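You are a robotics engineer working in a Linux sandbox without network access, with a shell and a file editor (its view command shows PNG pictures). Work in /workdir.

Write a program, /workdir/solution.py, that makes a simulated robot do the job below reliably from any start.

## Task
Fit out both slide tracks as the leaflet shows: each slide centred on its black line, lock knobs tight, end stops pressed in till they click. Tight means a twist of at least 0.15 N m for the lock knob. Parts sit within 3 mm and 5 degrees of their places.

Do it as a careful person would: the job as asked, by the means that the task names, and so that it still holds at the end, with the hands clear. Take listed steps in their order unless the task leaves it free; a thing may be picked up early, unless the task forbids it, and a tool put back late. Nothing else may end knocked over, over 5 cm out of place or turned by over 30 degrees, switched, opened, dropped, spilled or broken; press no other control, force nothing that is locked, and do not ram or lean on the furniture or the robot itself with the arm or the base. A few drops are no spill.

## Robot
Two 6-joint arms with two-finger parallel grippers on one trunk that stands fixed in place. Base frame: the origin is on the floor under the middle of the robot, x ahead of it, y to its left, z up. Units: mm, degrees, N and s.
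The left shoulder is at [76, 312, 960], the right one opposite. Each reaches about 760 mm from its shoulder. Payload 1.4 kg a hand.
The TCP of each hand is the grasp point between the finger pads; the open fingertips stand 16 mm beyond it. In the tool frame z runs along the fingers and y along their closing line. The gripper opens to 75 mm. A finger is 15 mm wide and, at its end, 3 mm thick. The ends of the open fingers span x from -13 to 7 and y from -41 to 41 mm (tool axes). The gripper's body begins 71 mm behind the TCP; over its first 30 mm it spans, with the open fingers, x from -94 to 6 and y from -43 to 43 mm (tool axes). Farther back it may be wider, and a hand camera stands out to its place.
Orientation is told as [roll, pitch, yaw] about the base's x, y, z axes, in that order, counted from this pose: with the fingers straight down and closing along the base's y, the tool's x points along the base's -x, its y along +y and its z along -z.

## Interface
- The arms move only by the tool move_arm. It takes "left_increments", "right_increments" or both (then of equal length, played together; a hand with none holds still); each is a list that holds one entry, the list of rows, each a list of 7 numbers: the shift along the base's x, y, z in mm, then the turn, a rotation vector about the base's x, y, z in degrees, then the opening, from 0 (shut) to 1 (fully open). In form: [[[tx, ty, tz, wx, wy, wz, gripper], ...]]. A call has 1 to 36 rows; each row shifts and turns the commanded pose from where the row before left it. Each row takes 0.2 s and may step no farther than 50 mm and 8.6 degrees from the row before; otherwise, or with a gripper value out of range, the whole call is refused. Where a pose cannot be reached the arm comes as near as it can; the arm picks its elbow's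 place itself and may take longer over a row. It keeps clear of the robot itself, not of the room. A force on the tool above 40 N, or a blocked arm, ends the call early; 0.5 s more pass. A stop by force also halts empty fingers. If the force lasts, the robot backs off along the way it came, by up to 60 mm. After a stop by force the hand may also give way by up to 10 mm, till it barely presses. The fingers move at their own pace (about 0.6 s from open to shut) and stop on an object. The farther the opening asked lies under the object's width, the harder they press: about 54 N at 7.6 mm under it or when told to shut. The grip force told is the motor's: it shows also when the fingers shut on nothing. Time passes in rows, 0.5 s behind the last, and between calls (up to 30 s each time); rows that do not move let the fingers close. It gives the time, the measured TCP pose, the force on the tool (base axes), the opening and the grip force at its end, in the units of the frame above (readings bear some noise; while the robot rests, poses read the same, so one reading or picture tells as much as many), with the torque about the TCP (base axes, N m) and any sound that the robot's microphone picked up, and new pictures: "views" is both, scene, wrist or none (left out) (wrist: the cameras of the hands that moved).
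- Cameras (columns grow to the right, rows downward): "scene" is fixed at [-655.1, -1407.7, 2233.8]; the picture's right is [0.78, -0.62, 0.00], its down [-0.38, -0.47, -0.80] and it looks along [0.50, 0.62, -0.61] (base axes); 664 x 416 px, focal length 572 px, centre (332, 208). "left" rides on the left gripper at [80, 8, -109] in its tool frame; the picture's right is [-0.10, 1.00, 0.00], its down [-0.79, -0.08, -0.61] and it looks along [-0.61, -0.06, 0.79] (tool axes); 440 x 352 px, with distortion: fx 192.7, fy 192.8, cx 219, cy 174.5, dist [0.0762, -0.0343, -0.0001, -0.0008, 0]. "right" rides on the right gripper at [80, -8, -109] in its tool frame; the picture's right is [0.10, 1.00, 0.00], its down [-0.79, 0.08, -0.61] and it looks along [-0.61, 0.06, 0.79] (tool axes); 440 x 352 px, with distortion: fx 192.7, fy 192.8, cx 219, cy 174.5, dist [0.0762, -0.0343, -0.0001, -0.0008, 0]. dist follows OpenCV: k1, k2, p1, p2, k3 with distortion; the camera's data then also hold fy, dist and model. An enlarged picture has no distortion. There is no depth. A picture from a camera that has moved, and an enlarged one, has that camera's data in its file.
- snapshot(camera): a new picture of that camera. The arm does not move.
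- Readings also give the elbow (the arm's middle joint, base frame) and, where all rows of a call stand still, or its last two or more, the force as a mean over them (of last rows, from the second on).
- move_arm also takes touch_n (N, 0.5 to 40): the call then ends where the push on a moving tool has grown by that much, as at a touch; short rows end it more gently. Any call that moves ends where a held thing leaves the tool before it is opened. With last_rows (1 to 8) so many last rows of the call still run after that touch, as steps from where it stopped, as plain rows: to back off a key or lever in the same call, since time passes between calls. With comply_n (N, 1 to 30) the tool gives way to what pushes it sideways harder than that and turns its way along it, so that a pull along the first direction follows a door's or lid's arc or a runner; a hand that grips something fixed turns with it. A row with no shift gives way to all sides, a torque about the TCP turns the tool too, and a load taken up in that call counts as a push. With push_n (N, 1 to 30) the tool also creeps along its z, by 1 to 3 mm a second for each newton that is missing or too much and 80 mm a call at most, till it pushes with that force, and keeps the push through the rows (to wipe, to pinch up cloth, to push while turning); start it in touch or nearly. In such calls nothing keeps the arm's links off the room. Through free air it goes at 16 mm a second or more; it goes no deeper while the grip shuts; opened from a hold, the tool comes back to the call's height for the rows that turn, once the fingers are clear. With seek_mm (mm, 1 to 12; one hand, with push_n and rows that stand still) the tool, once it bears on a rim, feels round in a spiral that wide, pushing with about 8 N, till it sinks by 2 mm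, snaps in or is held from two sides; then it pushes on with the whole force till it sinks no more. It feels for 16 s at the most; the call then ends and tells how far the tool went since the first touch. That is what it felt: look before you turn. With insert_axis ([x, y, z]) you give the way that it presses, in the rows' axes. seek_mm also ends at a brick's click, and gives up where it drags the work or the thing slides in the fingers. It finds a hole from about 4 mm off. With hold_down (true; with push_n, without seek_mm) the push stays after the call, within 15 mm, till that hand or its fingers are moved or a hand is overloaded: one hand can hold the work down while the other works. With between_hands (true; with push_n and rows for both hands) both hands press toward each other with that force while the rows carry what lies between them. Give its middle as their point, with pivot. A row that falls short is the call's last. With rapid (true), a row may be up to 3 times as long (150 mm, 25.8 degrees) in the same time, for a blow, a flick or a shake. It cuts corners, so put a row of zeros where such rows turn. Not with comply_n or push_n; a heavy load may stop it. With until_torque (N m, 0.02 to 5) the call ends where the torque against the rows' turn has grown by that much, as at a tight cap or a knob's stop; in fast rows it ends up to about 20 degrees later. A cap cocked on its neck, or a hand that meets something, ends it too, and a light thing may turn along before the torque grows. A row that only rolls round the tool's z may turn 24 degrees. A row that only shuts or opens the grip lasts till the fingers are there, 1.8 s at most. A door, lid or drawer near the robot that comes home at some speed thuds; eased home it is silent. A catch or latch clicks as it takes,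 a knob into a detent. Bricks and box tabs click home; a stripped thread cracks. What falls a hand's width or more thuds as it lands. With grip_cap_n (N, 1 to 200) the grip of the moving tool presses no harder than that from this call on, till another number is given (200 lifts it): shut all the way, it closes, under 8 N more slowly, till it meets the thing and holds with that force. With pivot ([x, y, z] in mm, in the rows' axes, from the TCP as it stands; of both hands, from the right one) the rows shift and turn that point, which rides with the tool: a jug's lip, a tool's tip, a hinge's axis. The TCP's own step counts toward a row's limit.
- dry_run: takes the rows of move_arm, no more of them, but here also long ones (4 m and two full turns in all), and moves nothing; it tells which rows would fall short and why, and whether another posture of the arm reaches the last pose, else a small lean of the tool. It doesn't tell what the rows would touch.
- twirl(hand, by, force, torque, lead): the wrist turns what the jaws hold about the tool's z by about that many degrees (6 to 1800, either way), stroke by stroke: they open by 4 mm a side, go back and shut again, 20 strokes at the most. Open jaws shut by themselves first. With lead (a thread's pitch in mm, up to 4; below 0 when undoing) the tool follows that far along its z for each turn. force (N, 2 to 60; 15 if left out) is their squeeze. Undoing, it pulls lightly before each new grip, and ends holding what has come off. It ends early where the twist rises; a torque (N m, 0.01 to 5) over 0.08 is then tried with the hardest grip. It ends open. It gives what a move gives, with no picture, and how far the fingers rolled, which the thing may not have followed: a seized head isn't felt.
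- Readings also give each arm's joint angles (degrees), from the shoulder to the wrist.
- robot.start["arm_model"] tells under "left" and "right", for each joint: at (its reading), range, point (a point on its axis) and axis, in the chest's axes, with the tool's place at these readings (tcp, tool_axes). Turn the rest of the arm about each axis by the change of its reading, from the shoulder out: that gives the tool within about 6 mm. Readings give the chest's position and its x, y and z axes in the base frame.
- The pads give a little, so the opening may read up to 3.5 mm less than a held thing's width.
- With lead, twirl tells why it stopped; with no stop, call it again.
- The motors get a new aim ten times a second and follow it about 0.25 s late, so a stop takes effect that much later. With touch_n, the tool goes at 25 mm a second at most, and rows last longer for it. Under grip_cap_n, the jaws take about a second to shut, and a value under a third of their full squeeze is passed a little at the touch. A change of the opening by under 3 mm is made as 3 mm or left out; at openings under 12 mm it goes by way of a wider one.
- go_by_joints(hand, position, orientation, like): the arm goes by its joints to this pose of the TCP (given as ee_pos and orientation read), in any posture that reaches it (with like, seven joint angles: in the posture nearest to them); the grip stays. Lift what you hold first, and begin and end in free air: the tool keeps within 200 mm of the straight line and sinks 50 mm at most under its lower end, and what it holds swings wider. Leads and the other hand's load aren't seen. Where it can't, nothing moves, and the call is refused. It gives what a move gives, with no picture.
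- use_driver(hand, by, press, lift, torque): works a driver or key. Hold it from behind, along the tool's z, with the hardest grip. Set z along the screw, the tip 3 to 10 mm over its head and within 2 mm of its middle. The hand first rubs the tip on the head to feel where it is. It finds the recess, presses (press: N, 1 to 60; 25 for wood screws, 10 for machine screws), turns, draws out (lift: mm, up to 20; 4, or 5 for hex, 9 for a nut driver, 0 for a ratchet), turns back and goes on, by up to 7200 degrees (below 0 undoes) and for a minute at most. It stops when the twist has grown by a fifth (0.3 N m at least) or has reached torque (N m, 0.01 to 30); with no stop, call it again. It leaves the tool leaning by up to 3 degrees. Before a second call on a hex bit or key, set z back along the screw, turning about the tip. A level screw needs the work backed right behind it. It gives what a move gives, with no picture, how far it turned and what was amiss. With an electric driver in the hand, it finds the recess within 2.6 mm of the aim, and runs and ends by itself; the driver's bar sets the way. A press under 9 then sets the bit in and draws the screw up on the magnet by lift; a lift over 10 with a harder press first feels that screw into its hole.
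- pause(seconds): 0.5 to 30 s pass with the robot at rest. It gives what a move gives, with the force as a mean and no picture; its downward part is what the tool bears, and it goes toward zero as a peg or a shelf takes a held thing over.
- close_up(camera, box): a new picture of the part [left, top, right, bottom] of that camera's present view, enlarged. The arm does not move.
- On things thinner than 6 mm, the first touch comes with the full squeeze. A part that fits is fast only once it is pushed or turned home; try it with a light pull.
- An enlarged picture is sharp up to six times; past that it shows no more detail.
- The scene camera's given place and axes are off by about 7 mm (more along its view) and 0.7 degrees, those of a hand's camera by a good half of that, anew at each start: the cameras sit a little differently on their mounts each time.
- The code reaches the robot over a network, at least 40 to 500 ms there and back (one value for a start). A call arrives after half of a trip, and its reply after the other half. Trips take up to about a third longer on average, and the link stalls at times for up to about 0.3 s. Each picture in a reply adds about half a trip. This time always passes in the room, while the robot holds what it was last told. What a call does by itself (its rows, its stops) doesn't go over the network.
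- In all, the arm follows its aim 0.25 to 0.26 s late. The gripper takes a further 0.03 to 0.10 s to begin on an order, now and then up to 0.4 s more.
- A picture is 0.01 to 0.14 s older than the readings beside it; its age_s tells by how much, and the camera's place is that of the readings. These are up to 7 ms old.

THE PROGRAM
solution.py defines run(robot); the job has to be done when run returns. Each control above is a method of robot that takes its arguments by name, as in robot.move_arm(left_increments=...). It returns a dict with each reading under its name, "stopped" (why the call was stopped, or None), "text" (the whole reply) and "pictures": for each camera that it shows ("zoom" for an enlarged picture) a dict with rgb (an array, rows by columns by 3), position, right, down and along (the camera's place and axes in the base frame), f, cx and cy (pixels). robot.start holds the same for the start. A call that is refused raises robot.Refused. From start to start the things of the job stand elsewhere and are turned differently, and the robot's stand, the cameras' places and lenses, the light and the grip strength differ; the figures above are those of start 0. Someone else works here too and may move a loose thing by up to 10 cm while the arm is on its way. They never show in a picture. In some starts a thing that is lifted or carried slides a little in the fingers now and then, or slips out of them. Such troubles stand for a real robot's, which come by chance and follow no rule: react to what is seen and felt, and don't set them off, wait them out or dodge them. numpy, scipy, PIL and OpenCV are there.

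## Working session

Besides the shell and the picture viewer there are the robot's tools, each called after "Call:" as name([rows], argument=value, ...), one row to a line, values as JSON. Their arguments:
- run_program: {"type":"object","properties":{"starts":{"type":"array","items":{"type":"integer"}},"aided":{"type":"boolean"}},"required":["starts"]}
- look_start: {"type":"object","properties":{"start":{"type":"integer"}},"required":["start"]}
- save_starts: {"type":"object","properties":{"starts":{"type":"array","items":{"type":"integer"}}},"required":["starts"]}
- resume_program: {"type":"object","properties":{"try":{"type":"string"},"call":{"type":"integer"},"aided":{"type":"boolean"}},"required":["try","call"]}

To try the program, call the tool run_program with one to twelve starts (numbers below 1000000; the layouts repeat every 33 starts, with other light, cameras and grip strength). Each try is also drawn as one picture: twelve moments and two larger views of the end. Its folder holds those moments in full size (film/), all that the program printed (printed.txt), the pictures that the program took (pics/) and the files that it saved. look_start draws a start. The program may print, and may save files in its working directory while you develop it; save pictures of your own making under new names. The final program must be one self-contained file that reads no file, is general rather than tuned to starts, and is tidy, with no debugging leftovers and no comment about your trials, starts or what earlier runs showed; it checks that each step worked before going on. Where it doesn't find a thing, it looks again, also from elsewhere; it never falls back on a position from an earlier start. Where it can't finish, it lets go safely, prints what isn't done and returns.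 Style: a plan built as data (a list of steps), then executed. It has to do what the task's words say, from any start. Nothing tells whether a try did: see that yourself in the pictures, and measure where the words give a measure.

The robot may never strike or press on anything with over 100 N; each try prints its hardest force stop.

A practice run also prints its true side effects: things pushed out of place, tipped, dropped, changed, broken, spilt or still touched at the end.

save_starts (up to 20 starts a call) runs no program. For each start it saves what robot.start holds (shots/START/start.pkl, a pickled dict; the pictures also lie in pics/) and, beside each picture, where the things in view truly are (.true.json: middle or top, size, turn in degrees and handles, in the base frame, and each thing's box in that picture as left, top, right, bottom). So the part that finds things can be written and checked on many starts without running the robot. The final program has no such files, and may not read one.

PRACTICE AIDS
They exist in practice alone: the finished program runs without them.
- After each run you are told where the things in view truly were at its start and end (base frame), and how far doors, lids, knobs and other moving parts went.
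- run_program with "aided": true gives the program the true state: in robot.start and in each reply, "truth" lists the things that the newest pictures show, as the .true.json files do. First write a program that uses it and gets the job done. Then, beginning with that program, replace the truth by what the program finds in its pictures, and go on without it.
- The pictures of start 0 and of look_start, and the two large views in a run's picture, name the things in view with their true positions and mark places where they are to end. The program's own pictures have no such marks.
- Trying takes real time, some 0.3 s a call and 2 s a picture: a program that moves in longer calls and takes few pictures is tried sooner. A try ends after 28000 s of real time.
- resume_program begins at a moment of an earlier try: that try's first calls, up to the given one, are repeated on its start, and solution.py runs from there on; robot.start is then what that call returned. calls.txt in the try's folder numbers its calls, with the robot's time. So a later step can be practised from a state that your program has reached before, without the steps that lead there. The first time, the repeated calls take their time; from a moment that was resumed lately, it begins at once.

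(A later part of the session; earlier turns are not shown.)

```bash
cd /workdir && cat src/c_models.py src/d_arm.py
```

```text
# ---------------------------------------------------------------- the bench and the parts

BENCH = -12.0
BENCH_LOW, BENCH_HIGH = np.array([-240.0, -640.0]), np.array([335.0, 468.0])
BOARD_HALF = np.array([95.0, 230.0])
TRACK_X, TRACK_TOP, TRACK_END, STOP_Y = 48.0, 12.0, 150.0, 128.0
BOSS = np.array([18.6, 0.0, 31.5])
PIN_TIP = np.array([0.0, 0.0, -35.0])
PIN_FREE, THREAD_LENGTH = 6.5, 6.0
KNOB_HOME = BOSS[2] - PIN_TIP[2] - PIN_FREE - THREAD_LENGTH
SIDES = (1, -1)


def board_shape():
    solids, lines = [box(-95, 95, -230, 230, BENCH, 0)], []
    for x in (TRACK_X, -TRACK_X):
        solids += [box(x - 12, x + 12, -141.5, 141.5, 7, TRACK_TOP), plain(box(x - 5, x + 5, -141.5, 141.5, 0, 7))]
        for s in SIDES:
            nose = [(12, 141.5), (9, TRACK_END), (-9, TRACK_END), (-12, 141.5)]
            solids.append(prism([(x + s * across, s * along) for across, along in nose], 7, TRACK_TOP))
            lines += drawn(ring((x, s * STOP_Y, TRACK_TOP), 3.5, count=12), Z)
    for y in (-75, 0, 75):
        lines += drawn([(-91, y - 2, 0), (91, y - 2, 0), (91, y + 2, 0), (-91, y + 2, 0)], Z)
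    return Shape(solids, lines, spacing=3.5)


def runner(length):
    """The C-shaped body that every slide has."""
    return [box(-length, length, -17, 17, 12.8, 18, 0.5)] + [
        solid for s in SIDES for solid in (box(-length, length, s * 12.45, s * 17, 6.2, 12.8, 0.5),
                                           box(-length, length, s * 6.5, s * 17, 0, 6.2, 0.5))]


BOARD = board_shape()
SNAP = Shape(runner(16) + [cylinder(0, 0, 7.5, 18, 19.4), plain(cylinder(0, 0, 4.4, 18, 23)), plain(cylinder(0, 0, 3.6, 18, 25))],
             drawn(ring((0, 0, 25), 3.7), Z) + [stroke((-16, s * 17, z), (16, s * 17, z), s * Y) for s in SIDES for z in (6.2, 12.8)])
EYE = Shape(runner(16) + [box(-14, 14, -5, 5, 18, 40, 0.5)],
            [edge for s in SIDES for edge in drawn(ring((0, s * 5, 29), 6.7, X, Z), s * Y)])
CAR = Shape(runner(31) + [box(-29.2, -5.4, s * 4.6, s * 9.5, 18, 44.3, 0.5) for s in SIDES]
            + [cylinder(BOSS[0], 0, 7.6, 18, BOSS[2])],
            [edge for s in SIDES for edge in drawn(ring((-17.5, s * 9.5, 33.7), 3.5, X, Z), s * Y)]
            + drawn(ring(BOSS, 4.3), Z))
STOP = Shape([box(-12, 12, -17, 17, 12.3, 23.2, 2)] + [box(-12, 12, s * 12.6, s * 17, 0, 12.3, 0.7) for s in SIDES])
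KNOB = Shape([cylinder(0, 0, 12.35, -7, 7), cylinder(0, 0, 6, -23.5, -7), cylinder(0, 0, 3, PIN_TIP[2], -23.5)],
             drawn(ring((0, 0, 7), 5), Z), roughness=0.75)

HOOD_FRAME = [box(-168, 142, -624, -509, BENCH, 24), box(-170, 130, -640, -513, BENCH, 176)]
NEXT_JOB = [box(-240, 335, -900, -624, BENCH, 40), box(60, 335, -900, -690, BENCH, 260)]
SCREW_BOX, WEBBING, KNOB_BLOCK = box(228, 295, -514, -406, BENCH, 30), cylinder(240, 350, 62, BENCH, 14), \
    box(53, 87, 282, 375, BENCH, 5)
FURNITURE = Shape([plain(solid) for solid in HOOD_FRAME + NEXT_JOB + [SCREW_BOX, WEBBING, KNOB_BLOCK]])
ROBOT_DECK = Shape([plain(box(-100, 170, -460, 460, 833, 905))])


def leaflet_shape(margin):
    """The leaning leaflet as a ramp of slabs, with the edges of its face."""
    xs = np.linspace(-96, 37, 14)
    solids = [box(a - margin, 96 + margin, -210 - margin, 210 + margin, 0, (b + 96) * 2) for a, b in zip(xs, xs[1:])]
    return Shape([plain(solid) for solid in solids])


LEAFLET, LEAFLET_ANYWHERE = leaflet_shape(4), leaflet_shape(60)
LEAFLET_FACE = Shape([plain(box(0, 1, 0, 1, -2, -1))],
                     drawn([(-96, -210, 0), (37, -210, 265), (37, 210, 265), (-96, 210, 0)], -X), spacing=6)


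# ---------------------------------------------------------------- the gripper, in the tool's axes

OPEN, SHUT = 75.0, -2.1
PAD, LENS = np.array([0.0, 0.0, 9.0]), np.array([80.0, 0.0, -109.0])
FINGER_SECTIONS = [(16, -7, 2.7), (-12, -30, 7.5), (-45, -58, 21.1), (-60, -94, 28), (-71, -94, 28)]


def finger_shape(side):
    """One finger with its pad at y = 0, a little oversize. A section is (z, x of its back, thickness)."""
    rings = [[(x, side * y, z + 0.6) for x in (back - 0.6, 7) for y in (-0.6, thick + 0.6)]
             for z, back, thick in FINGER_SECTIONS]
    return Shape([Solid(a + b) for a, b in zip(rings, rings[1:])])


def finger_edges(gap):
    """The fingers' outline as the hand's own camera sees it."""
    lines = [((6, 3.1, 13), (6.1, 7, -9.5)), ((6.1, 8.5, -14.5), (6.4, 19, -40)), ((5.5, 0.9, 16), (5.8, 1.9, 16))]
    if gap > 5:
        lines += [((3, 0.1, 15.7), (-4.6, -0.15, 14.8)), ((-10.2, -0.1, 10.9), (-35.3, 1.05, -18.3))]
    return Shape([plain(box(-91, -90, 0, 1, -91, -90))],
                 [stroke(*(np.add(ends, Y * gap / 2) * [1, s, 1]), X) for ends in lines for s in SIDES], spacing=0.9)


FINGERS = {side: finger_shape(side) for side in SIDES}
PALM = Shape([plain(box(-94, 11, -48, 48, -101, -70)), plain(cylinder(-44, 0, 32, -170, -101))])
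TIP_POINTS = np.array([(x, y, z) for z, back, thick in ((16, -6, 2.7), (9, -12, 3.9), (2, -18, 5.1), (-5, -24, 6.3))
                       for x in np.linspace(back, 6, 5) for y in (0, thick)])
PAD_POINTS = np.array([(x, 0, z) for z in range(17, -30, -3) for x in np.linspace(0.85 * z - 22, 8, 12)])
FINGER_POINTS = np.array([(x, y, z) for z, back, thick in ((-16, -33, 9), (-30, -45, 15), (-45, -58, 21), (-60, -94, 28))
                          for x in np.linspace(back + 3, 3, 3 - z // 15) for y in (5, thick - 3)])
PALM_POINTS = np.array(list(itertools.product(np.linspace(-94, 6, 7), np.linspace(-43, 43, 6), (-71, -101))))
BOOM_POINTS = np.linspace((0, 0, -125), (70, 0, -122), 6)
CAMERA_POINTS = np.array([(88, 8, -119), (88, -8, -119)])


def gripper(gap):
    return [(FINGERS[s], pose(Y * s * gap / 2)) for s in SIDES] + [(PALM, pose())]


class Terrain:
    """The height of everything on the bench, on a grid."""

    CELL, CORNER, SIZE = 2.0, np.array([-640.0, -900.0]), np.array([560, 820])

    def __init__(self, placed):
        self.maps = {0: np.full(self.SIZE, BENCH, np.float32)}
        bodies = [apply(frame, solid.corners) for shape, frame in placed for solid in shape.solids]
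        for corners in sorted(bodies, key=lambda corners: corners[:, 2].max()):
            cells = ((corners[:, :2] - self.CORNER) / self.CELL * 16)[:, ::-1].astype(np.int32)
            cv2.fillConvexPoly(self.maps[0], cv2.convexHull(np.ascontiguousarray(cells)), float(corners[:, 2].max()), shift=4)

    def height(self, points, radius=0):
        """The greatest height within the radius of each point."""
        if radius not in self.maps:
            size = 2 * int(radius / self.CELL) + 1
            kernel = cv2.getStructuringElement(cv2.MORPH_ELLIPSE if radius < 20 else cv2.MORPH_RECT, (size, size))
            self.maps[radius] = cv2.dilate(self.maps[0], kernel)
        cells = np.clip(((points[..., :2] - self.CORNER) / self.CELL + 0.5).astype(int), 0, self.SIZE - 1)
        return self.maps[radius][cells[..., 0], cells[..., 1]]

    def headroom(self, points, radius, margin=0):
        """How far balls of that radius (last but one axis) could sink, keeping a margin to the sides."""
        return (points[..., 2] - radius - self.height(points, radius + margin)).min(-1)


# ---------------------------------------------------------------- one arm: its errors, its moves and its camera

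class Trouble(Exception):
    """Something went other than planned; a new look may mend it."""


JOINT_LAG = np.array([0.25, 0.8, 0.6, 0.45, 0.35, 0.35])
STIFFNESS = np.radians([80.0, 80.0, 80.0, 10.0, 10.0, 10.0])
ERROR_SIZES = np.array([2.0] * 6 + [30.0] * 3 + [1.5, 1.5, 4.0] + [1.0] * 3 + [0.4] * 3)
POSE_NOISE = spread(0.5, 0.1)


def camera_pose(picture):
    left, _, right = np.linalg.svd(np.array([picture["right"], picture["down"], picture["along"]]).T)
    return pose(picture["position"], left @ right)


def rows_through(aims, pace, grip):
    """The rows of move_arm that lead through these joint angles, at most pace mm each."""
    rows = []
    for start, end in zip(aims, aims[1:]):
        count = int(np.abs(end - start).max() // 8) + 1
        while np.abs(end - start).max() > 1e-6:
            tools = link_frames(np.linspace(start, end, count + 1))[-1]
            steps = np.array([difference(a, b) for a, b in zip(tools, tools[1:])])
            excess = max(norm(steps[:, :3], axis=1).max() / pace, norm(steps[:, 3:], axis=1).max() / min(8.2, pace / 3))
            if excess <= 1:
                rows += [step + [grip] for step in steps.tolist()]
                break
            count = max(count + 1, int(count * excess))
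    return rows


class Arm:
    def __init__(self, robot, hand):
        self.robot, self.hand = robot, hand
        self.side = 1 if hand == "left" else -1
        self.heard = ""
        self.read(robot.start)
        self.told_mount = inv(SHOULDER[hand] @ link_frames(self.joints)[-1]) @ camera_pose(robot.start["pictures"][hand])
        self.mount = self.told_mount
        self.base, self.errors, self.mend, self.sightings = SHOULDER[hand], np.zeros(18), pose(), []
        self.aim, self.halt = self.joints, None
        self.lag = np.array([JOINT_LAG, -JOINT_LAG])
        self.opening, self.load, self.held = OPEN, None, None

    def read(self, reply):
        turned = Rotation.from_euler("xyz", reply[self.hand + "_orientation"], degrees=True).as_matrix()
        self.joints = joints_for(inv(SHOULDER[self.hand]) @ pose(reply[self.hand + "_ee_pos"], turned) @ TOOL_DOWN)
        self.gap, self.torque = reply[self.hand + "_finger_gap"], reply[self.hand + "_torque"][2]
        self.heard += str(reply.get("heard") or "")
        self.reply = reply

    # Where the arm truly is. Its errors are six joint offsets, a step of its base and a step of its tool;
    # the mend is what the latest look showed beyond these.

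    def frames(self, joints, errors=None):
        base, errors = (self.mend @ self.base, self.errors) if errors is None else (self.base, errors)
        frames = [nudged(base, errors[6:12]) @ frame for frame in link_frames(joints + errors[:6])]
        return frames[:-1] + [nudged(frames[-1], errors[12:])]

    @property
    def tool(self):
        return self.frames(self.joints)[-1]

    @property
    def camera(self):
        return self.tool @ self.mount

    def solve(self, tools):
        base = nudged(self.mend @ self.base, self.errors[6:12])
        return joints_for(inv(base) @ tools @ inv(nudged(pose(), self.errors[12:]))) - self.errors[:6]

    def strain(self, joints):
        """A cost for being near a joint's limit or full stretch; infinite where there is no room to work."""
        room = np.minimum(joints - JOINT_LOW, JOINT_HIGH - joints).min(-1)
        bend = joints[..., 2] - ELBOW_BEND + min(self.errors[2], 0)
        cost = np.maximum(12 - room, 0) * 0.15 + np.maximum(50 - bend, 0) ** 2 / 300 + np.maximum(bend - 125, 0) * 0.1
        return np.where((room > 3) & (bend > 14), cost, np.inf)

    def headroom(self, terrain, joints, gaps, load=None, margin=0):
        """How far the arm could sink from each of these postures, with the load's points (tool axes) in the hand."""
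        frames = self.frames(joints)
        tool = frames[-1]
        aside = (tool[:, :3, 1] * np.reshape(gaps, (-1, 1)) / 2)[:, None]
        groups = [(apply(tool, points * [1, s, 1]) + s * aside, radius)
                  for points, radius in ((TIP_POINTS, 2), (FINGER_POINTS, 6)) for s in SIDES]
        groups += [(apply(tool, PALM_POINTS), 8), (apply(tool, BOOM_POINTS), 12), (apply(tool, CAMERA_POINTS), 18),
                   (apply(frames[5], [(0, 0, 50), (0, 0, 0)]), 36), (apply(frames[3], [(0, 0, 0), (70, 0, 73)]), 44),
                   (apply(frames[2], [(0, 0, 130), (0, 0, 190)]), 44)]
        if load is not None:
            groups.append((apply(tool, load), 2))
        return np.min([terrain.headroom(points, radius, margin) for points, radius in groups], axis=0)

    # Learning the errors from pictures.

    def learn(self):
        """Fits the errors to all sightings: (joints, the camera's pose as seen, its covariance)."""
        joints = np.array([sighting[0] for sighting in self.sightings])
        back = inv(np.array([sighting[1] for sighting in self.sightings]))
        weights = np.linalg.cholesky(inv(np.array([sighting[2] for sighting in self.sightings]) + POSE_NOISE))

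        def misses(errors):
            change = back @ self.frames(joints, errors)[-1] @ self.mount
            steps = np.hstack([change[:, :3, 3], Rotation.from_matrix(change[:, :3, :3]).as_rotvec(degrees=True)])
            return np.einsum("nij,ni->nj", weights, steps)

        for _ in range(4):
            miss = misses(self.errors)
            trust = np.repeat(1 / (1 + (miss ** 2).sum(1) / 25), 6)
            slope = np.array([(misses(self.errors + 0.01 * step) - miss).ravel() / 0.01 for step in np.eye(18)])
            self.information = (slope * trust) @ slope.T + np.diag(ERROR_SIZES ** -2)
            self.errors = self.errors - np.linalg.solve(
                self.information, (slope * trust) @ miss.ravel() + self.errors / ERROR_SIZES ** 2)
        self.mend = pose()

    def doubt(self):
        """The covariance of the camera's present pose, in its own axes."""
        cameras = [self.frames(self.joints, self.errors + 0.01 * step)[-1] @ self.mount for step in np.eye(19, 18)]
        slope = np.array([offset(cameras[-1], camera) / 0.01 for camera in cameras[:-1]])
        return slope.T @ inv(self.information) @ slope + POSE_NOISE

    def find_fingers(self):
        """Finds how the camera sits on the gripper from the outline of the open and the shut fingers."""
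        anchor, covariance = inv(self.told_mount), spread(4, 0.35)
        frame = anchor
        for gap in (SHUT, OPEN):
            self.grip(max(gap, 0))
            view, edges = self.picture((120, 110, 320, 270), covered=False), finger_edges(gap)
            if gap == SHUT:
                frame = view.best_swing(edges, frame, 30)[0] @ frame
            fit = fit_shape([view], edges, frame, covariance, (10, 7, 4, 2, 2), anchor)
            if fit.score < 0.55:
                return False
            anchor = frame = fit.frame
            covariance = inv(inv(covariance) + fit.information) + spread(0.1, 0.02)
        self.mount = inv(frame)
        return True

    def picture(self, area=FULL_PICTURE, covered=True):
        picture = self.robot.close_up(camera=self.hand, box=[float(edge) for edge in area])["pictures"]["zoom"]
        self.joints = joints_for(inv(SHOULDER[self.hand]) @ camera_pose(picture) @ inv(self.told_mount))
        return View(picture, [(shape, inv(self.mount) @ frame) for shape, frame in gripper(self.gap) if covered])

    def close_up(self, point, radius):
        """A picture of what lies within the radius of a point."""
        x, y, depth = apply(inv(self.camera), point)
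        depth = max(depth, 40.0)
        half = np.clip(193 * radius * math.hypot(x, y, depth) / depth ** 2, 30, 176) * np.array([1.25, 1])
        middle = np.clip(np.array([x, y]) / depth * 193 + (219, 174.5), half, FULL_PICTURE[2:] - half)
        return self.picture([*(middle - half), *(middle + half)])

    # Moving. Each joint comes to rest short of its aim, so the aims lie that much beyond the goals.

    def send(self, rows, **options):
        for first in range(0, len(rows), 36):
            reply = self.robot.move_arm(**{self.hand + "_increments": [rows[first:first + 36]]}, **options)
            self.read(reply)
            if reply["stopped"] or any("out of reach" in key for key in reply):
                self.halt = reply["stopped"] or "out of reach"
                self.get_in_step()
                return False
        return True

    def still(self, count=1):
        return [[0.0] * 6 + [self.opening / OPEN]] * count

    def grip(self, opening, **options):
        self.opening = float(np.clip(opening, 0, OPEN))
        return self.send(self.still(2), **options)

    def get_in_step(self):
        """Sets the robot's aim, which is unknown at first and after a call that ended early, to where the arm is."""
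        tool = SHOULDER[self.hand] @ link_frames(self.joints)[-1] @ TOOL_DOWN
        turned = Rotation.from_matrix(tool[:3, :3]).as_euler("xyz", degrees=True)
        self.aim = self.joints
        try:
            self.read(self.robot.go_by_joints(hand=self.hand, position=tool[:3, 3].tolist(), orientation=turned.tolist(),
                                              like=list(self.reply[self.hand + "_joint angles"])))
        except self.robot.Refused:
            pass

    def drive(self, path, pace=40.0, free=True, winds=None, hold=1, **options):
        """Goes through a list of postures, and in free air learns how far each joint stays behind its aim.

        Winds are added to the aims, to press on something.
        """
        if not np.isfinite(path).all():
            raise Trouble("a place is out of reach")
        aims, here, start = [self.aim], self.joints, self.joints
        for goal, wind in zip(path, np.zeros(np.shape(path)) if winds is None else winds):
            step = goal - here
            lag = self.lag.mean(0) + (self.lag[0] - self.lag[1]) / 2 * np.clip(step / 0.12, -1, 1)
            if winds is None and np.abs(here + lag - aims[-1]).max() > 0.3 and np.abs(step).max() > 0.6:
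                aims.append(here + lag)
            aims.append(goal + lag + wind)
            here = goal
        aims = np.clip(aims, JOINT_LOW + [0, 0, 16, 0, 0, 0], JOINT_HIGH)
        rows = rows_through(aims, pace, self.opening / OPEN)
        if rows and norm(rows[-1][:3]) > 4 and winds is None:
            rows[-1:] = [[share * step for step in rows[-1][:6]] + rows[-1][6:] for share in (0.55, 0.3, 0.15)]
        self.aim = aims[-1]
        if not self.send(rows + self.still(hold), **options):
            return False
        if free:
            moved = np.array([np.minimum(way * step, way * (self.joints - start)) > 0.5 for way in SIDES])
            self.lag += 0.15 * moved * np.clip(self.aim - self.joints - self.lag, -1, 1)
        return True

    def glide(self, goal, pace=15.0, free=True, **options):
        """Takes the tool to a pose in a straight line."""
        start = self.tool
        step = difference(start, goal)
        shares = np.linspace(0, 1, int(max(norm(step[:3]) / 30, norm(step[3:]) / 8)) + 2)[1:]
        tools = np.array([pose(start[:3, 3] + s * step[:3], rot(s * step[3:]) @ start[:3, :3]) for s in shares])
        if not self.drive(self.solve(tools), pace, free, **options):
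            raise Trouble(f"the {self.hand} arm was stopped: {self.halt}")

    def wind_up(self, joints, force, point, torque=(0, 0, 0)):
        """How far the joints' aims must lie beyond a posture for a point of the tool to exert a force and a torque."""
        frames = self.frames(joints)
        lever = apply(frames[-1], point) - np.array([frame[:3, 3] for frame in frames[:-1]])
        axes = np.array([frame[:3, axis] for frame, (axis, _, _) in zip(frames, LINKS)])
        return (axes * (np.cross(lever / 1000, force) + torque)).sum(1) / STIFFNESS

    def bear(self, steps, point, pace=8.0, hold=1):
        """Goes through (tool pose, force) steps in touch with the work. The forces act at a point of the tool."""
        path = self.solve(np.array([tool for tool, _ in steps]))
        winds = [self.wind_up(joints, force, point) for joints, (_, force) in zip(path, steps)]
        return self.drive(path, pace, False, winds, hold)

    def settle(self, goal, tolerance, point=PAD, tries=6):
        """Glides to a pose and corrects till a point of the tool is within the tolerance (per axis) of its place."""
        for _ in range(tries):
            self.glide(goal)
            if (np.abs(apply(goal, point) - apply(self.tool, point)) <= tolerance).all():
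                return True
        return False
```

```bash
cd /workdir && cat src/e_bench.py
```

```text
# ---------------------------------------------------------------- the kinds of part

def resting(shape, frame):
    """The pose, turned like the frame, in which the shape lies on the plane z = 0 with its middle over the origin."""
    middle = apply(frame, shape.middle)
    return pose([-middle[0], -middle[1], -apply(frame, shape.corners)[:, 2].min()]) @ frame


@dataclass(eq=False)
class Kind:
    """Period: the turn about z that leaves it the same. A hold is (closing axis, width, point, greatest lean, cost).

    Serves tells by a grip and its width whether the part can be put in its place with it. A fit to a picture with
    the sure score proves that the part is there; one with the least score is enough to keep track of it.
    """
    name: str
    shape: Shape
    colour: str
    count: int
    period: int
    holds: list
    tilts: tuple = (0,)
    serves: object = lambda grip, width: True
    least_score: float = 0.5
    sure_score: float = 0.62

    def __post_init__(self):
        """Lists the grips (the tool in the part's axes) at which the shut fingers touch nothing but the hold."""
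        across = {"x": turn(2, -90), "y": pose(), "z": turn(0, 90)}
        grips = [(pose(point) @ across[closing] @ turn(1, lean) @ turn(2, flip) @ TOOL_DOWN @ pose(-PAD), width, cost)
                 for closing, width, point, limit, cost in self.holds for flip in (0, 180)
                 for lean in np.arange(-180, 180, 7.5) if abs(lean) <= limit]
        grips = [(grip, width, cost) for grip, width, cost in grips if not any(
            self.shape.contains(apply(grip, PAD_POINTS + Y * side * (width / 2 + 1))).any() for side in SIDES)]
        self.grips, self.widths, self.costs = (np.array(column) for column in zip(*grips))
        self.serving = np.array([self.serves(grip, width) for grip, width, _ in grips])
        self.length = float(np.ptp(self.shape.corners[:, 0]))
        self.radius = float(norm(self.shape.corners - self.shape.middle, axis=1).max())

    def rests(self, tumbled):
        if not tumbled:
            return [resting(self.shape, turn(1, tilt)) for tilt in self.tilts]
        tips = [turn(0, 90), turn(0, -90), turn(1, 90), turn(1, -90), turn(0, 180)]
        return [resting(self.shape, tip) for tip in (tips[-1:] if self.shape is KNOB else tips)]


SLIDE_HOLDS = [("x", 32, (0, 0, 14.5), 180, 0.3), ("y", 34, (0, 0, 12), 180, 0)]
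EYE_HOLDS = SLIDE_HOLDS + [("x", 28, (0, 0, 32), 60, 0.8), ("y", 10, (0, 0, 33), 60, 1.0)]
CAR_HOLDS = [("x", 62, (0, 0, 14.5), 180, 0.6), ("y", 34, (-3, 0, 12), 180, 0),
             ("y", 19, (-15, 0, 35), 60, 5), ("x", 23.8, (-17.3, 0, 38), 60, 6)]
STOP_HOLDS = [("x", 24, (0, 0, 17.5), 180, 0), ("x", 24, (0, 0, 21), 60, 1.0), ("y", 34, (0, 0, 15), 180, 0)]
END_STOP = Kind("end stop", STOP, "yellow", 4, 180, STOP_HOLDS, serves=lambda grip, width: width == 24)
SNAP_SLIDE = Kind("snap slide", SNAP, "pale", 2, 180, SLIDE_HOLDS, least_score=0.58, sure_score=0.69)
HINGE_CAR = Kind("hinge car", CAR, "pale", 2, 360, CAR_HOLDS, least_score=0.52, sure_score=0.67)
RED_EYE = Kind("red eye slide", EYE, "red", 1, 180, EYE_HOLDS)
GREEN_EYE = Kind("green eye slide", EYE, "green", 1, 180, EYE_HOLDS)
KNOB_HOLDS = [("y", 25.6, (0, 0, 0), 180, 0), ("y", 12, (0, 0, -17), 180, 1.5), ("y", 12, (0, 0, -23), 180, 2.5),
              ("y", 6, (0, 0, -31), 180, 5), ("z", 42, (0, 0, -14), 180, 1.5)]
LOCK_KNOB = Kind("lock knob", KNOB, "black", 2, 15, KNOB_HOLDS, tilts=(90, 72, 106), least_score=0.64, sure_score=0.71,
                 serves=lambda grip, width: width == 25.6 and unit(apply(grip, LENS))[2] < 0.87)
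KINDS = [END_STOP, SNAP_SLIDE, HINGE_CAR, RED_EYE, GREEN_EYE, LOCK_KNOB]


@dataclass(eq=False)
class Part:
    """Fast: pressed home or screwed tight."""
    kind: Kind
    frame: np.ndarray
    fast: bool = False

    @property
    def middle(self):
        return apply(self.frame, self.kind.shape.middle)

    def in_line(self, x, slack=4.5, skew=10):
        """Whether it stands upright on the line of the track at x, and turned as it is to sit there."""
        along = -self.frame[1, 0] if self.kind.period == 360 else abs(self.frame[1, 0])
        turned = along < math.cos(math.radians(skew)) and self.kind is not LOCK_KNOB
        return abs(self.frame[0, 3] - x) < slack and self.frame[2, 2] > 0.985 and not turned

    def is_on(self, x):
        """Whether it sits on the track at x, if only with its end; or, if it is a knob, in a boss there."""
        level = KNOB_HOME + THREAD_LENGTH / 2 if self.kind is LOCK_KNOB else 0
        engaged = abs(self.frame[1, 3]) < TRACK_END + self.kind.length / 2 - 8
        return engaged and self.in_line(x, 6, 18) and abs(self.frame[2, 3] - level) < (7 if level else 5)

    def faces(self, x):
        """Whether it stands before the open end of the track at x, ready to be pushed on."""
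        front = self.frame[1, 3] + self.kind.length / 2
        return -26 < front + TRACK_END <= 8 and self.in_line(x, 4, 7) and abs(self.frame[2, 3]) < 4

    @property
    def fitted(self):
        return any(self.is_on(side * TRACK_X) for side in SIDES)


def on_track(x, y, z=0.0):
    """The pose of a slide or stop on a track; a hinge car then has its ears toward the lettering."""
    return pose([x, y, z]) @ turn(2, -90)


def floor_at(point):
    return 0.0 if (np.abs(point[:2]) < BOARD_HALF).all() else BENCH


def squared_up(kind, frame):
    """A fitted pose without what is only noise: a slight tilt, or a knob's turn about its own axis."""
    rotation = frame[:3, :3]
    if kind is LOCK_KNOB:
        if abs(rotation[2, 2]) > 0.97:
            return pose(frame[:3, 3], turn(1, 0 if rotation[2, 2] > 0 else 180)[:3, :3])
        level = unit(np.cross(Z, rotation[:, 2]))
        return pose(frame[:3, 3], np.column_stack([np.cross(level, rotation[:, 2]), level, rotation[:, 2]]))
    up = rotation[:, np.abs(rotation[2]).argmax()]
    if abs(up[2]) < math.cos(math.radians(4)):
        return frame
    middle = apply(frame, kind.shape.middle)
    return pose(middle, turn_between(up * np.sign(up[2]), Z) @ rotation) @ pose(-kind.shape.middle)


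# ---------------------------------------------------------------- the bench as far as it is known

HOVER = 45.0
FIRST_LOOKS = [(-20, 5, 85, 80, 0, -20), (-42, 5, 85, 80, 0, -20), (5, 10, 80, 80, 0, 0), (-30, 0, 85, 70, 0, 0)]
TUCKED = np.array([45.0, -10, 110, 70, 0, 0])
BENCH_CELLS = np.array([(x, y, BENCH + 15) for x in range(-220, 300, 40) for y in range(-490, 460, 40)], float)


def mirrored(arm, joints):
    """A posture of the left arm, for either arm."""
    return np.multiply(joints, [arm.side, 1, 1, 1, arm.side, arm.side]).astype(float)


class Bench:
    def __init__(self, robot):
        self.arms = [Arm(robot, "right"), Arm(robot, "left")]
        self.busy = None
        self.parts, self.shunned = [], []
        self.leaflet, self.leaflet_merit = (LEAFLET_ANYWHERE, pose([226, 0, BENCH])), 0.0
        self.deck = None
        self.random = np.random.default_rng(0)

    def placed(self, without=()):
        """The parts that lie on the bench."""
        without = [*without, *(arm.load for arm in self.arms)]
        return [(part.kind.shape, part.frame) for part in self.parts if part not in without]

    def terrain(self, without=()):
        return Terrain([(BOARD, pose()), (FURNITURE, pose()), self.leaflet, (ROBOT_DECK, self.deck)] + self.placed(without))

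    def covers(self, arm, without=(), near=None):
        """The parts that may hide something from the camera, in its axes."""
        if arm.load:
            arm.load.frame = arm.tool @ arm.held
        others = [part for part in self.parts if part not in without and (near is None or norm(part.middle - near) < 130)]
        return [(part.kind.shape, inv(arm.camera) @ part.frame) for part in others]

    # Getting about.

    def lifted(self, arm, joints, level):
        """Postures with the tool raised to a level; those that lean and stray the least come first."""
        tool = arm.frames(joints)[-1]
        rise = level - tool[2, 3]
        if rise < 5:
            return joints[None]
        outward = unit((tool[:3, 3] - arm.base[:3, 3]) * [1, 1, 0])
        aside = np.cross(outward, Z)
        choices = arm.solve(np.array([
            pose(tool[:3, 3] + rise * (Z - inward * outward + across * aside), rot(aside * lean) @ tool[:3, :3])
            for across in (0, 0.4, -0.4, 1, -1) for inward in (0, 0.3, 0.7, 1.5) for lean in (0, 5, 10, 17, 25, 35)]))
        return choices[np.isfinite(arm.strain(choices))]

    def route(self, arm, goal, margin):
        """The postures on the lowest way to a goal that clears everything by the margin, if there is one."""
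        terrain, gap = self.terrain(), arm.gap
        load = apply(arm.held, arm.load.kind.shape.corners) if arm.load else None

        def room(start, end, sideways):
            postures = np.linspace(start, end, int(np.abs(end - start).max() / 1.2) + 2)
            return arm.headroom(terrain, postures, gap, load, sideways).min()

        def way_out(end, level):
            tops, least = self.lifted(arm, end, level), min(room(end, end, 0), 0) - 1
            tops = tops[arm.headroom(terrain, tops, gap, load, margin) > margin] if len(tops) else tops
            return next((top for top in tops if room(end, top, 0) >= least), None)

        heights = [arm.frames(joints)[-1][2, 3] for joints in (arm.joints, goal)]
        levels = [min(heights)] + [max(heights) + rise for rise in (0, 25, 50, 80, 120, 170)]
        for tuck, level in itertools.product((False, True), levels):
            up, over = way_out(arm.joints, level), way_out(goal, level)
            if up is not None and over is not None:
                way = [up] + [np.r_[end[0], TUCKED[1:5], end[5]] for end in (up, over) if tuck] + [over]
                if all(room(a, b, margin) > margin for a, b in zip(way, way[1:])):
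                    return [joints for joints in way if (joints != arm.joints).any() and (joints != goal).any()] + [goal]
        return None

    def withdraw(self, arm, height=HOVER):
        """Raises the tool from the work. False if something holds it back."""
        path = np.vstack([self.lifted(arm, arm.joints, arm.tool[2, 3] + rise)[:1] for rise in (min(12, height / 2), height)])
        level = arm.tool[2, 3]
        return not len(path) or arm.drive(path, pace=20, free=False) and arm.tool[2, 3] - level > 0.4 * height

    def take_up(self, arm, opening):
        """Makes an arm the working one and sets its empty jaws, above anything that they would meet."""
        self.give_way_to(arm)
        if abs(arm.opening - opening) > 0.5:
            gaps = np.linspace(arm.gap, opening, 8)
            room = arm.headroom(self.terrain(), np.tile(arm.joints, (len(gaps), 1)), gaps, margin=4).min()
            if room < 6:
                self.withdraw(arm, 12 - room)
            arm.grip(opening)

    def travel(self, arm, goal, margin=12):
        """Moves an arm to a posture, over everything in its way."""
        if not np.isfinite(goal).all():
            raise Trouble("a place is out of reach")
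        self.give_way_to(arm)
        path = self.route(arm, goal, margin) or self.route(arm, goal, margin // 2)
        if not path:
            raise Trouble(f"the {arm.hand} arm has no free way")
        if not arm.drive(path, pace=30 if arm.load else 45):
            raise Trouble(f"the {arm.hand} arm was stopped on its way: {arm.halt}")

    def give_way_to(self, arm):
        """Parks the other arm, if it was the last to work."""
        if self.busy not in (None, arm):
            self.travel(self.busy, mirrored(self.busy, TUCKED))
        self.busy = arm

    def outlooks(self, arm, lowest, margin):
        """Many different postures above the bench from which the hand's camera can look."""
        joints = self.random.uniform((-75, -10, 45, 135, -22, -85), (75, 60, 120, 185, 22, 85), (6000, 6))
        joints[:, 3] -= joints[:, 1] + joints[:, 2]
        heights = arm.frames(joints)[-1][:, 2, 3]
        joints = joints[(arm.strain(joints) < 1) & (heights > lowest) & (heights < lowest + 110)]
        return joints[arm.headroom(self.terrain(), joints, 0, margin=margin) > margin]

    def in_sight(self, arm, joints, points, farthest):
        """Which points the camera has before it, beside the shut fingers, in each of these postures."""
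        seen = apply(inv(arm.frames(joints)[-1] @ arm.mount), points)
        u, v = (seen[..., :2] / np.maximum(seen[..., 2:], 1)).transpose(2, 0, 1)
        beside = v < -0.2 + 0.9 * np.minimum(np.abs(u), 0.6)
        return beside & (np.abs(u) < 0.95) & (v > -0.72) & (norm(seen, axis=-1) < farthest)

    # Finding the board, and with it the arms' errors.

    def find_board(self, arm):
        """Seeks the board with nothing known of the arm but its readings, and makes the board the origin."""
        for posture in FIRST_LOOKS:
            arm.drive([mirrored(arm, posture)])
            if not arm.find_fingers():
                continue
            arm.grip(0)
            view, fits = arm.picture(), []
            for x, y, yaw in itertools.product((380, 470, 560), range(-240, 241, 80), (-7, 0, 7)):
                guess = inv(arm.camera) @ pose([x, y, 750], rot(Z * yaw))
                swing, score = view.best_swing(BOARD, guess, 28)
                fits.append(Fit(swing @ guess, score))
            fits = [fit_shape([view], BOARD, fit.frame, spread(25, 4), (10, 8, 6, 4, 3, 2))
                    for fit in sorted(fits, key=lambda fit: -fit.score)[:6]]
            fit = self.fit_board([view], max(fits, key=lambda fit: fit.merit).frame, spread(12, 3), True)
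            if fit.score > 0.6 and fit.count > 600:
                board = arm.camera @ fit.frame
                self.deck = inv(pose(board[:3, 3], rot(Z * heading(board[:3, 0]))))
                arm.base = self.deck @ SHOULDER[arm.hand]
                self.note(arm, fit)
                return view, fit
        raise Trouble(f"the {arm.hand} hand's camera does not find the board")

    def fit_board(self, views, guess, covariance, search, covers=()):
        """The board's pose in the camera; a search also starts from poses scattered about the guess."""
        if not search:
            starts = [fit_shape(views[:1], BOARD, guess @ pose(Y * shift), covariance, (6, 3), guess, covers).frame
                      for shift in (0, 4, -4)]
            return max((fit_shape(views, BOARD, start, covariance, (5, 3, 2), guess, covers) for start in starts),
                       key=lambda fit: fit.merit)
        starts = [guess] + [nudged(guess, step) for step in self.random.multivariate_normal(np.zeros(6), covariance, 24)]
        swings = [views[0].best_swing(BOARD, start, 24, covers) + (start,) for start in starts]
        fits = [fit_shape(views, BOARD, swing @ start, 4 * covariance, (8, 6, 4, 3, 2), guess, covers)
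                for swing, _, start in sorted(swings, key=lambda item: -item[1])[:4]]
        return max(fits, key=lambda fit: fit.merit)

    def note(self, arm, fit, bent=False):
        """Takes a fit of the board as the arm's present place, and learns from it unless the arm is bent by a push."""
        if not bent:
            arm.sightings.append((arm.joints, inv(fit.frame), carried(fit.frame, inv(fit.information + inv(spread(30, 10))))))
            arm.learn()
        expected = inv(arm.camera)
        prior = inv(carried(inv(expected), (30 if bent else 2) * POSE_NOISE))
        step = np.linalg.solve(fit.information + prior, fit.information @ offset(expected, fit.frame))
        arm.mend = inv(nudged(pose(), step)) @ arm.mend

    def see_board(self, arm, views, bent=False):
        """Fits the board in pictures just taken and corrects the arm by it. None where it does not show well."""
        guess, covers = inv(arm.camera), self.covers(arm)
        covariance = carried(arm.camera, 2 * arm.doubt() + 4 * bent * POSE_NOISE)
        fit = self.fit_board(views, guess, 4 * covariance, len(arm.sightings) < 5, covers)
        if fit.score < 0.62:
            fit = max(fit, self.fit_board(views, guess, 9 * covariance, True, covers), key=lambda fit: fit.merit)
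        if fit.score < 0.52 or fit.count < 150:
            return None
        self.note(arm, fit, bent)
        return fit

    def calibrate(self, arm):
        """Looks at the board from postures as unlike as possible, which tells the arm's errors."""
        for other in self.arms:
            other.get_in_step()
            if other is not arm and not other.sightings:
                other.drive([mirrored(other, TUCKED)])
        self.give_way_to(arm)
        view, fit = self.find_board(arm)
        seen, visited = [(arm.joints, view, fit)], [arm.joints]
        for _ in range(14):
            lowest, margin = (170, 50) if len(seen) < 3 else (85, 26)
            joints = self.outlooks(arm, lowest, margin)
            shares = self.in_sight(arm, joints, BOARD.points[::12], 470).mean(1)
            joints = joints[shares >= min(0.55, 0.8 * shares.max())]
            novelty = norm((joints[:, None] - visited) * [1.5, 1, 1, 1, 1, 0.5], axis=2).min(1)
            self.travel(arm, joints[novelty.argmax()], margin=margin - 10)
            view = arm.picture()
            visited.append(arm.joints)
            fit = self.see_board(arm, [view])
            if fit:
                seen.append((arm.joints, view, fit))
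                self.see_leaflet(arm, view)
            if len(seen) == 8:
                break
        if len(seen) < 5:
            raise Trouble(f"the {arm.hand} hand's camera sees the board too seldom")
        for index, (joints, view, fit) in enumerate(seen):
            again = self.fit_board([view], inv(arm.frames(joints, arm.errors)[-1] @ arm.mount), spread(5, 1), False)
            if again.merit > fit.merit:
                arm.sightings[index] = (joints, inv(again.frame), arm.sightings[index][2])
        arm.learn()

    def see_leaflet(self, arm, view):
        """Keeps the best fit so far of the leaflet, which stands close behind the board."""
        back = inv(arm.camera)
        if view.shows(apply(back @ pose([226, 0, BENCH]), LEAFLET_FACE.points)).mean() < 0.4:
            return
        guesses = [back @ pose([x, y, BENCH], rot(Z * yaw))
                   for x, y, yaw in itertools.product((205, 225, 245), range(-60, 61, 15), (-5, 0, 5))]
        for guess in sorted(guesses, key=lambda guess: -view.best_swing(LEAFLET_FACE, guess, 1)[1])[:4]:
            fit = fit_shape([view], LEAFLET_FACE, guess, spread((15, 15, 1), (0.3, 0.3, 4)), (6, 4, 2))
            if fit.score > 0.55 and fit.merit > self.leaflet_merit:
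                self.leaflet, self.leaflet_merit = (LEAFLET, arm.camera @ fit.frame), fit.merit

    # Finding the parts.

    def missing(self):
        return [kind for kind in KINDS if sum(part.kind is kind for part in self.parts) < kind.count]

    def seats(self, kind, near, radius):
        """The poses near a place in which a part of this kind can sit on a track or in a boss."""
        if kind is LOCK_KNOB:
            seats = [pose([*apply(car.frame, BOSS)[:2], KNOB_HOME + rise]) for car in self.parts
                     if car.kind is HINGE_CAR and car.fitted for rise in (0, THREAD_LENGTH)]
        else:
            places = itertools.product((STOP_Y, -STOP_Y), (0, 8)) if kind is END_STOP else zip(range(-180, 110, 16), [0] * 19)
            seats = [on_track(side * TRACK_X, y, z) for y, z in places for side in SIDES]
        return [seat for seat in seats if norm((seat[:3, 3] - near)[:2]) < radius]

    def match(self, arm, view, kind, guesses, reach, without=(), sink=2.0):
        """The best fit of a part near these poses, each shifted level by up to reach mm. Its frame is the board's."""
        camera, shape = arm.camera, kind.shape
        near = apply(guesses[0], shape.middle)
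        covers = self.covers(arm, without, near)
        covers += [(thing, inv(camera) @ frame) for thing, frame in [(FURNITURE, pose()), (BOARD, pose()), self.leaflet]]

        def shifted(guess, reach, yaw=0):
            middle = apply(guess, shape.middle)
            guess, ray = pose(middle) @ turn(2, yaw) @ pose(-middle) @ guess, middle - camera[:3, 3]
            swing, score = view.best_swing(shape, inv(camera) @ guess, reach * view.f / norm(ray), covers)
            swung = (camera @ swing @ inv(camera))[:3, :3] @ ray
            level = swung * ray[2] / swung[2] if swung[2] < -0.2 * norm(ray) else swung
            return Fit(pose(level - ray) @ guess, score)

        starts = sorted((shifted(guess, reach) for guess in guesses), key=lambda start: -start.score)[:4]
        if len(guesses) > 1:
            starts = [max((shifted(start.frame, 8, yaw) for yaw in (0, -5, 5, -10, 10)), key=lambda start: start.score)
                      for start in starts]
        best = Fit(guesses[0])
        for start in (start.frame for start in starts):
            covariance = spread((8, 8, sink), (5, 5, 12) if kind is LOCK_KNOB else (0.5, 0.5, 12), start[:3, :3].T)
            fit = fit_shape([view], shape, inv(camera) @ start, covariance, covers=covers)
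            mask = view.silhouette([(shape, fit.frame)]) & ~view.silhouette(view.covers)
            if fit.count > 40 and fit.merit > best.merit and view.colour_share(mask, kind.colour) > 0.5:
                best = Fit(camera @ fit.frame, fit.score, fit.count, fit.information)
        return best

    def oddities(self, arm, view):
        """Places on the bench where a picture has edges that nothing known explains, the clearest first."""
        back = inv(arm.camera)
        known = [(shape, back @ frame) for shape, frame in self.placed() + [(FURNITURE, pose()), self.leaflet]]
        explained = view.silhouette(known + view.covers)
        rim = np.concatenate([np.linspace((x, -640, BENCH), (x, BENCH_HIGH[1], BENCH), 600) for x in (BENCH_LOW[0], BENCH_HIGH[0])]
                             + [np.linspace((BENCH_LOW[0], BENCH_HIGH[1], BENCH), (*BENCH_HIGH, BENCH), 300)])
        rim = apply(back, rim)
        lines = np.vstack([view.outline(BOARD, back)[1], view.project(rim[view.shows(rim)])]).round().astype(int)
        explained[lines[:, 1], lines[:, 0]] = 1
        explained = cv2.dilate(explained, np.ones((5, 5), np.uint8))
        clear = np.clip((view.slope / view.grain - 3) / 5, 0, 1).astype(np.float32) * (1 - explained)
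        axes = [np.arange(low, high, 4.0) for low, high in zip(BENCH_LOW, BENCH_HIGH)]
        cells = np.stack(np.meshgrid(*axes, [BENCH + 16], indexing="ij"), -1)[:, :, 0]
        seen = apply(back, cells.reshape(-1, 3)).reshape(cells.shape)
        top = cv2.remap(clear, view.project(seen).astype(np.float32), None, cv2.INTER_LINEAR)
        top = cv2.GaussianBlur(top * (norm(seen, axis=2) < 560) * (seen[..., 2] > 30), (0, 0), 3.2)
        peaks = (top == cv2.dilate(top, np.ones((13, 13), np.uint8))) & (top > 0.14)
        return cells[peaks][np.argsort(-top[peaks])]

    def identify(self, arm, wide, place, tumbled):
        """Takes a close look at a place of a wide picture and enters the missing part that lies there, if any."""
        around = wide.silhouette([(Shape([plain(box(-22, 22, -22, 22, -12, 12))]), inv(arm.camera) @ pose(place))])
        colours = {kind.colour for kind in self.missing() if wide.colour_share(around, kind.colour) > 0.04}
        if not colours:
            return None
        view, fits = arm.close_up(place, 60), {}
        for kind in (kind for kind in KINDS if kind.colour in colours):
            rests = kind.rests(False) + (kind.rests(True) if tumbled else [])
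            guesses = [pose([*place[:2], floor_at(place)]) @ turn(2, yaw) @ rest
                       for rest in rests for yaw in range(0, 180 if kind.period == 180 else 360, 15)]
            guesses += self.seats(kind, place, 60) if tumbled else []
            fit = self.match(arm, view, kind, guesses, 10 + 0.6 * kind.radius)
            if fit.score > kind.sure_score and fit.count > 80:
                fits[kind] = fit
        kind = max(fits, key=lambda kind: fits[kind].merit, default=None)
        if kind in self.missing():
            part = Part(kind, squared_up(kind, fits[kind].frame))
            if all(norm(part.middle - other.middle) > 24 for other in self.parts):
                self.parts.append(part)
                return part
        return None

    def scan(self, arm, tumbled=False, near=None):
        """Enters the missing parts that a wide picture from here shows whole. Tells which cells it has covered."""
        view = arm.picture()
        self.see_board(arm, [view])
        places, tried = self.oddities(arm, view), []
        places = places[view.shows_all_round(apply(inv(arm.camera), places), 36)]
        places = [place for place in places if tumbled or floor_at(place * 1.1) == BENCH]
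        if near is not None:
            places.sort(key=lambda place: norm(place - near))
        for place in places:
            taken = [part.middle for part in self.parts] + tried
            if self.missing() and len(tried) < 10 and all(norm((place - other)[:2]) > 28 for other in taken):
                if not self.identify(arm, view, place, tumbled):
                    tried.append(place)
        return view.shows_all_round(apply(inv(arm.camera), BENCH_CELLS), 50)

    def survey(self, arm, tumbled=False, near=None, looks=5):
        """Looks over the arm's side of the bench till nothing is missing, first of all near a place."""
        wanted = 1.0 * (BENCH_CELLS[:, 1] * arm.side > -60)
        if near is not None:
            wanted += 20 * (norm(BENCH_CELLS - near, axis=1) < 140)
        wanted *= self.terrain().height(BENCH_CELLS) < 20
        for _ in range(looks):
            if not self.missing() or wanted.sum() < 3:
                return
            joints = self.outlooks(arm, 130, 20)
            sights = self.in_sight(arm, joints, BENCH_CELLS, 430)
            best = (sights @ wanted).argmax()
            self.take_up(arm, 0)
            self.travel(arm, joints[best])
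            wanted *= np.where(self.scan(arm, tumbled, near), np.where(sights[best], 0.02, 0.5), 1)
```

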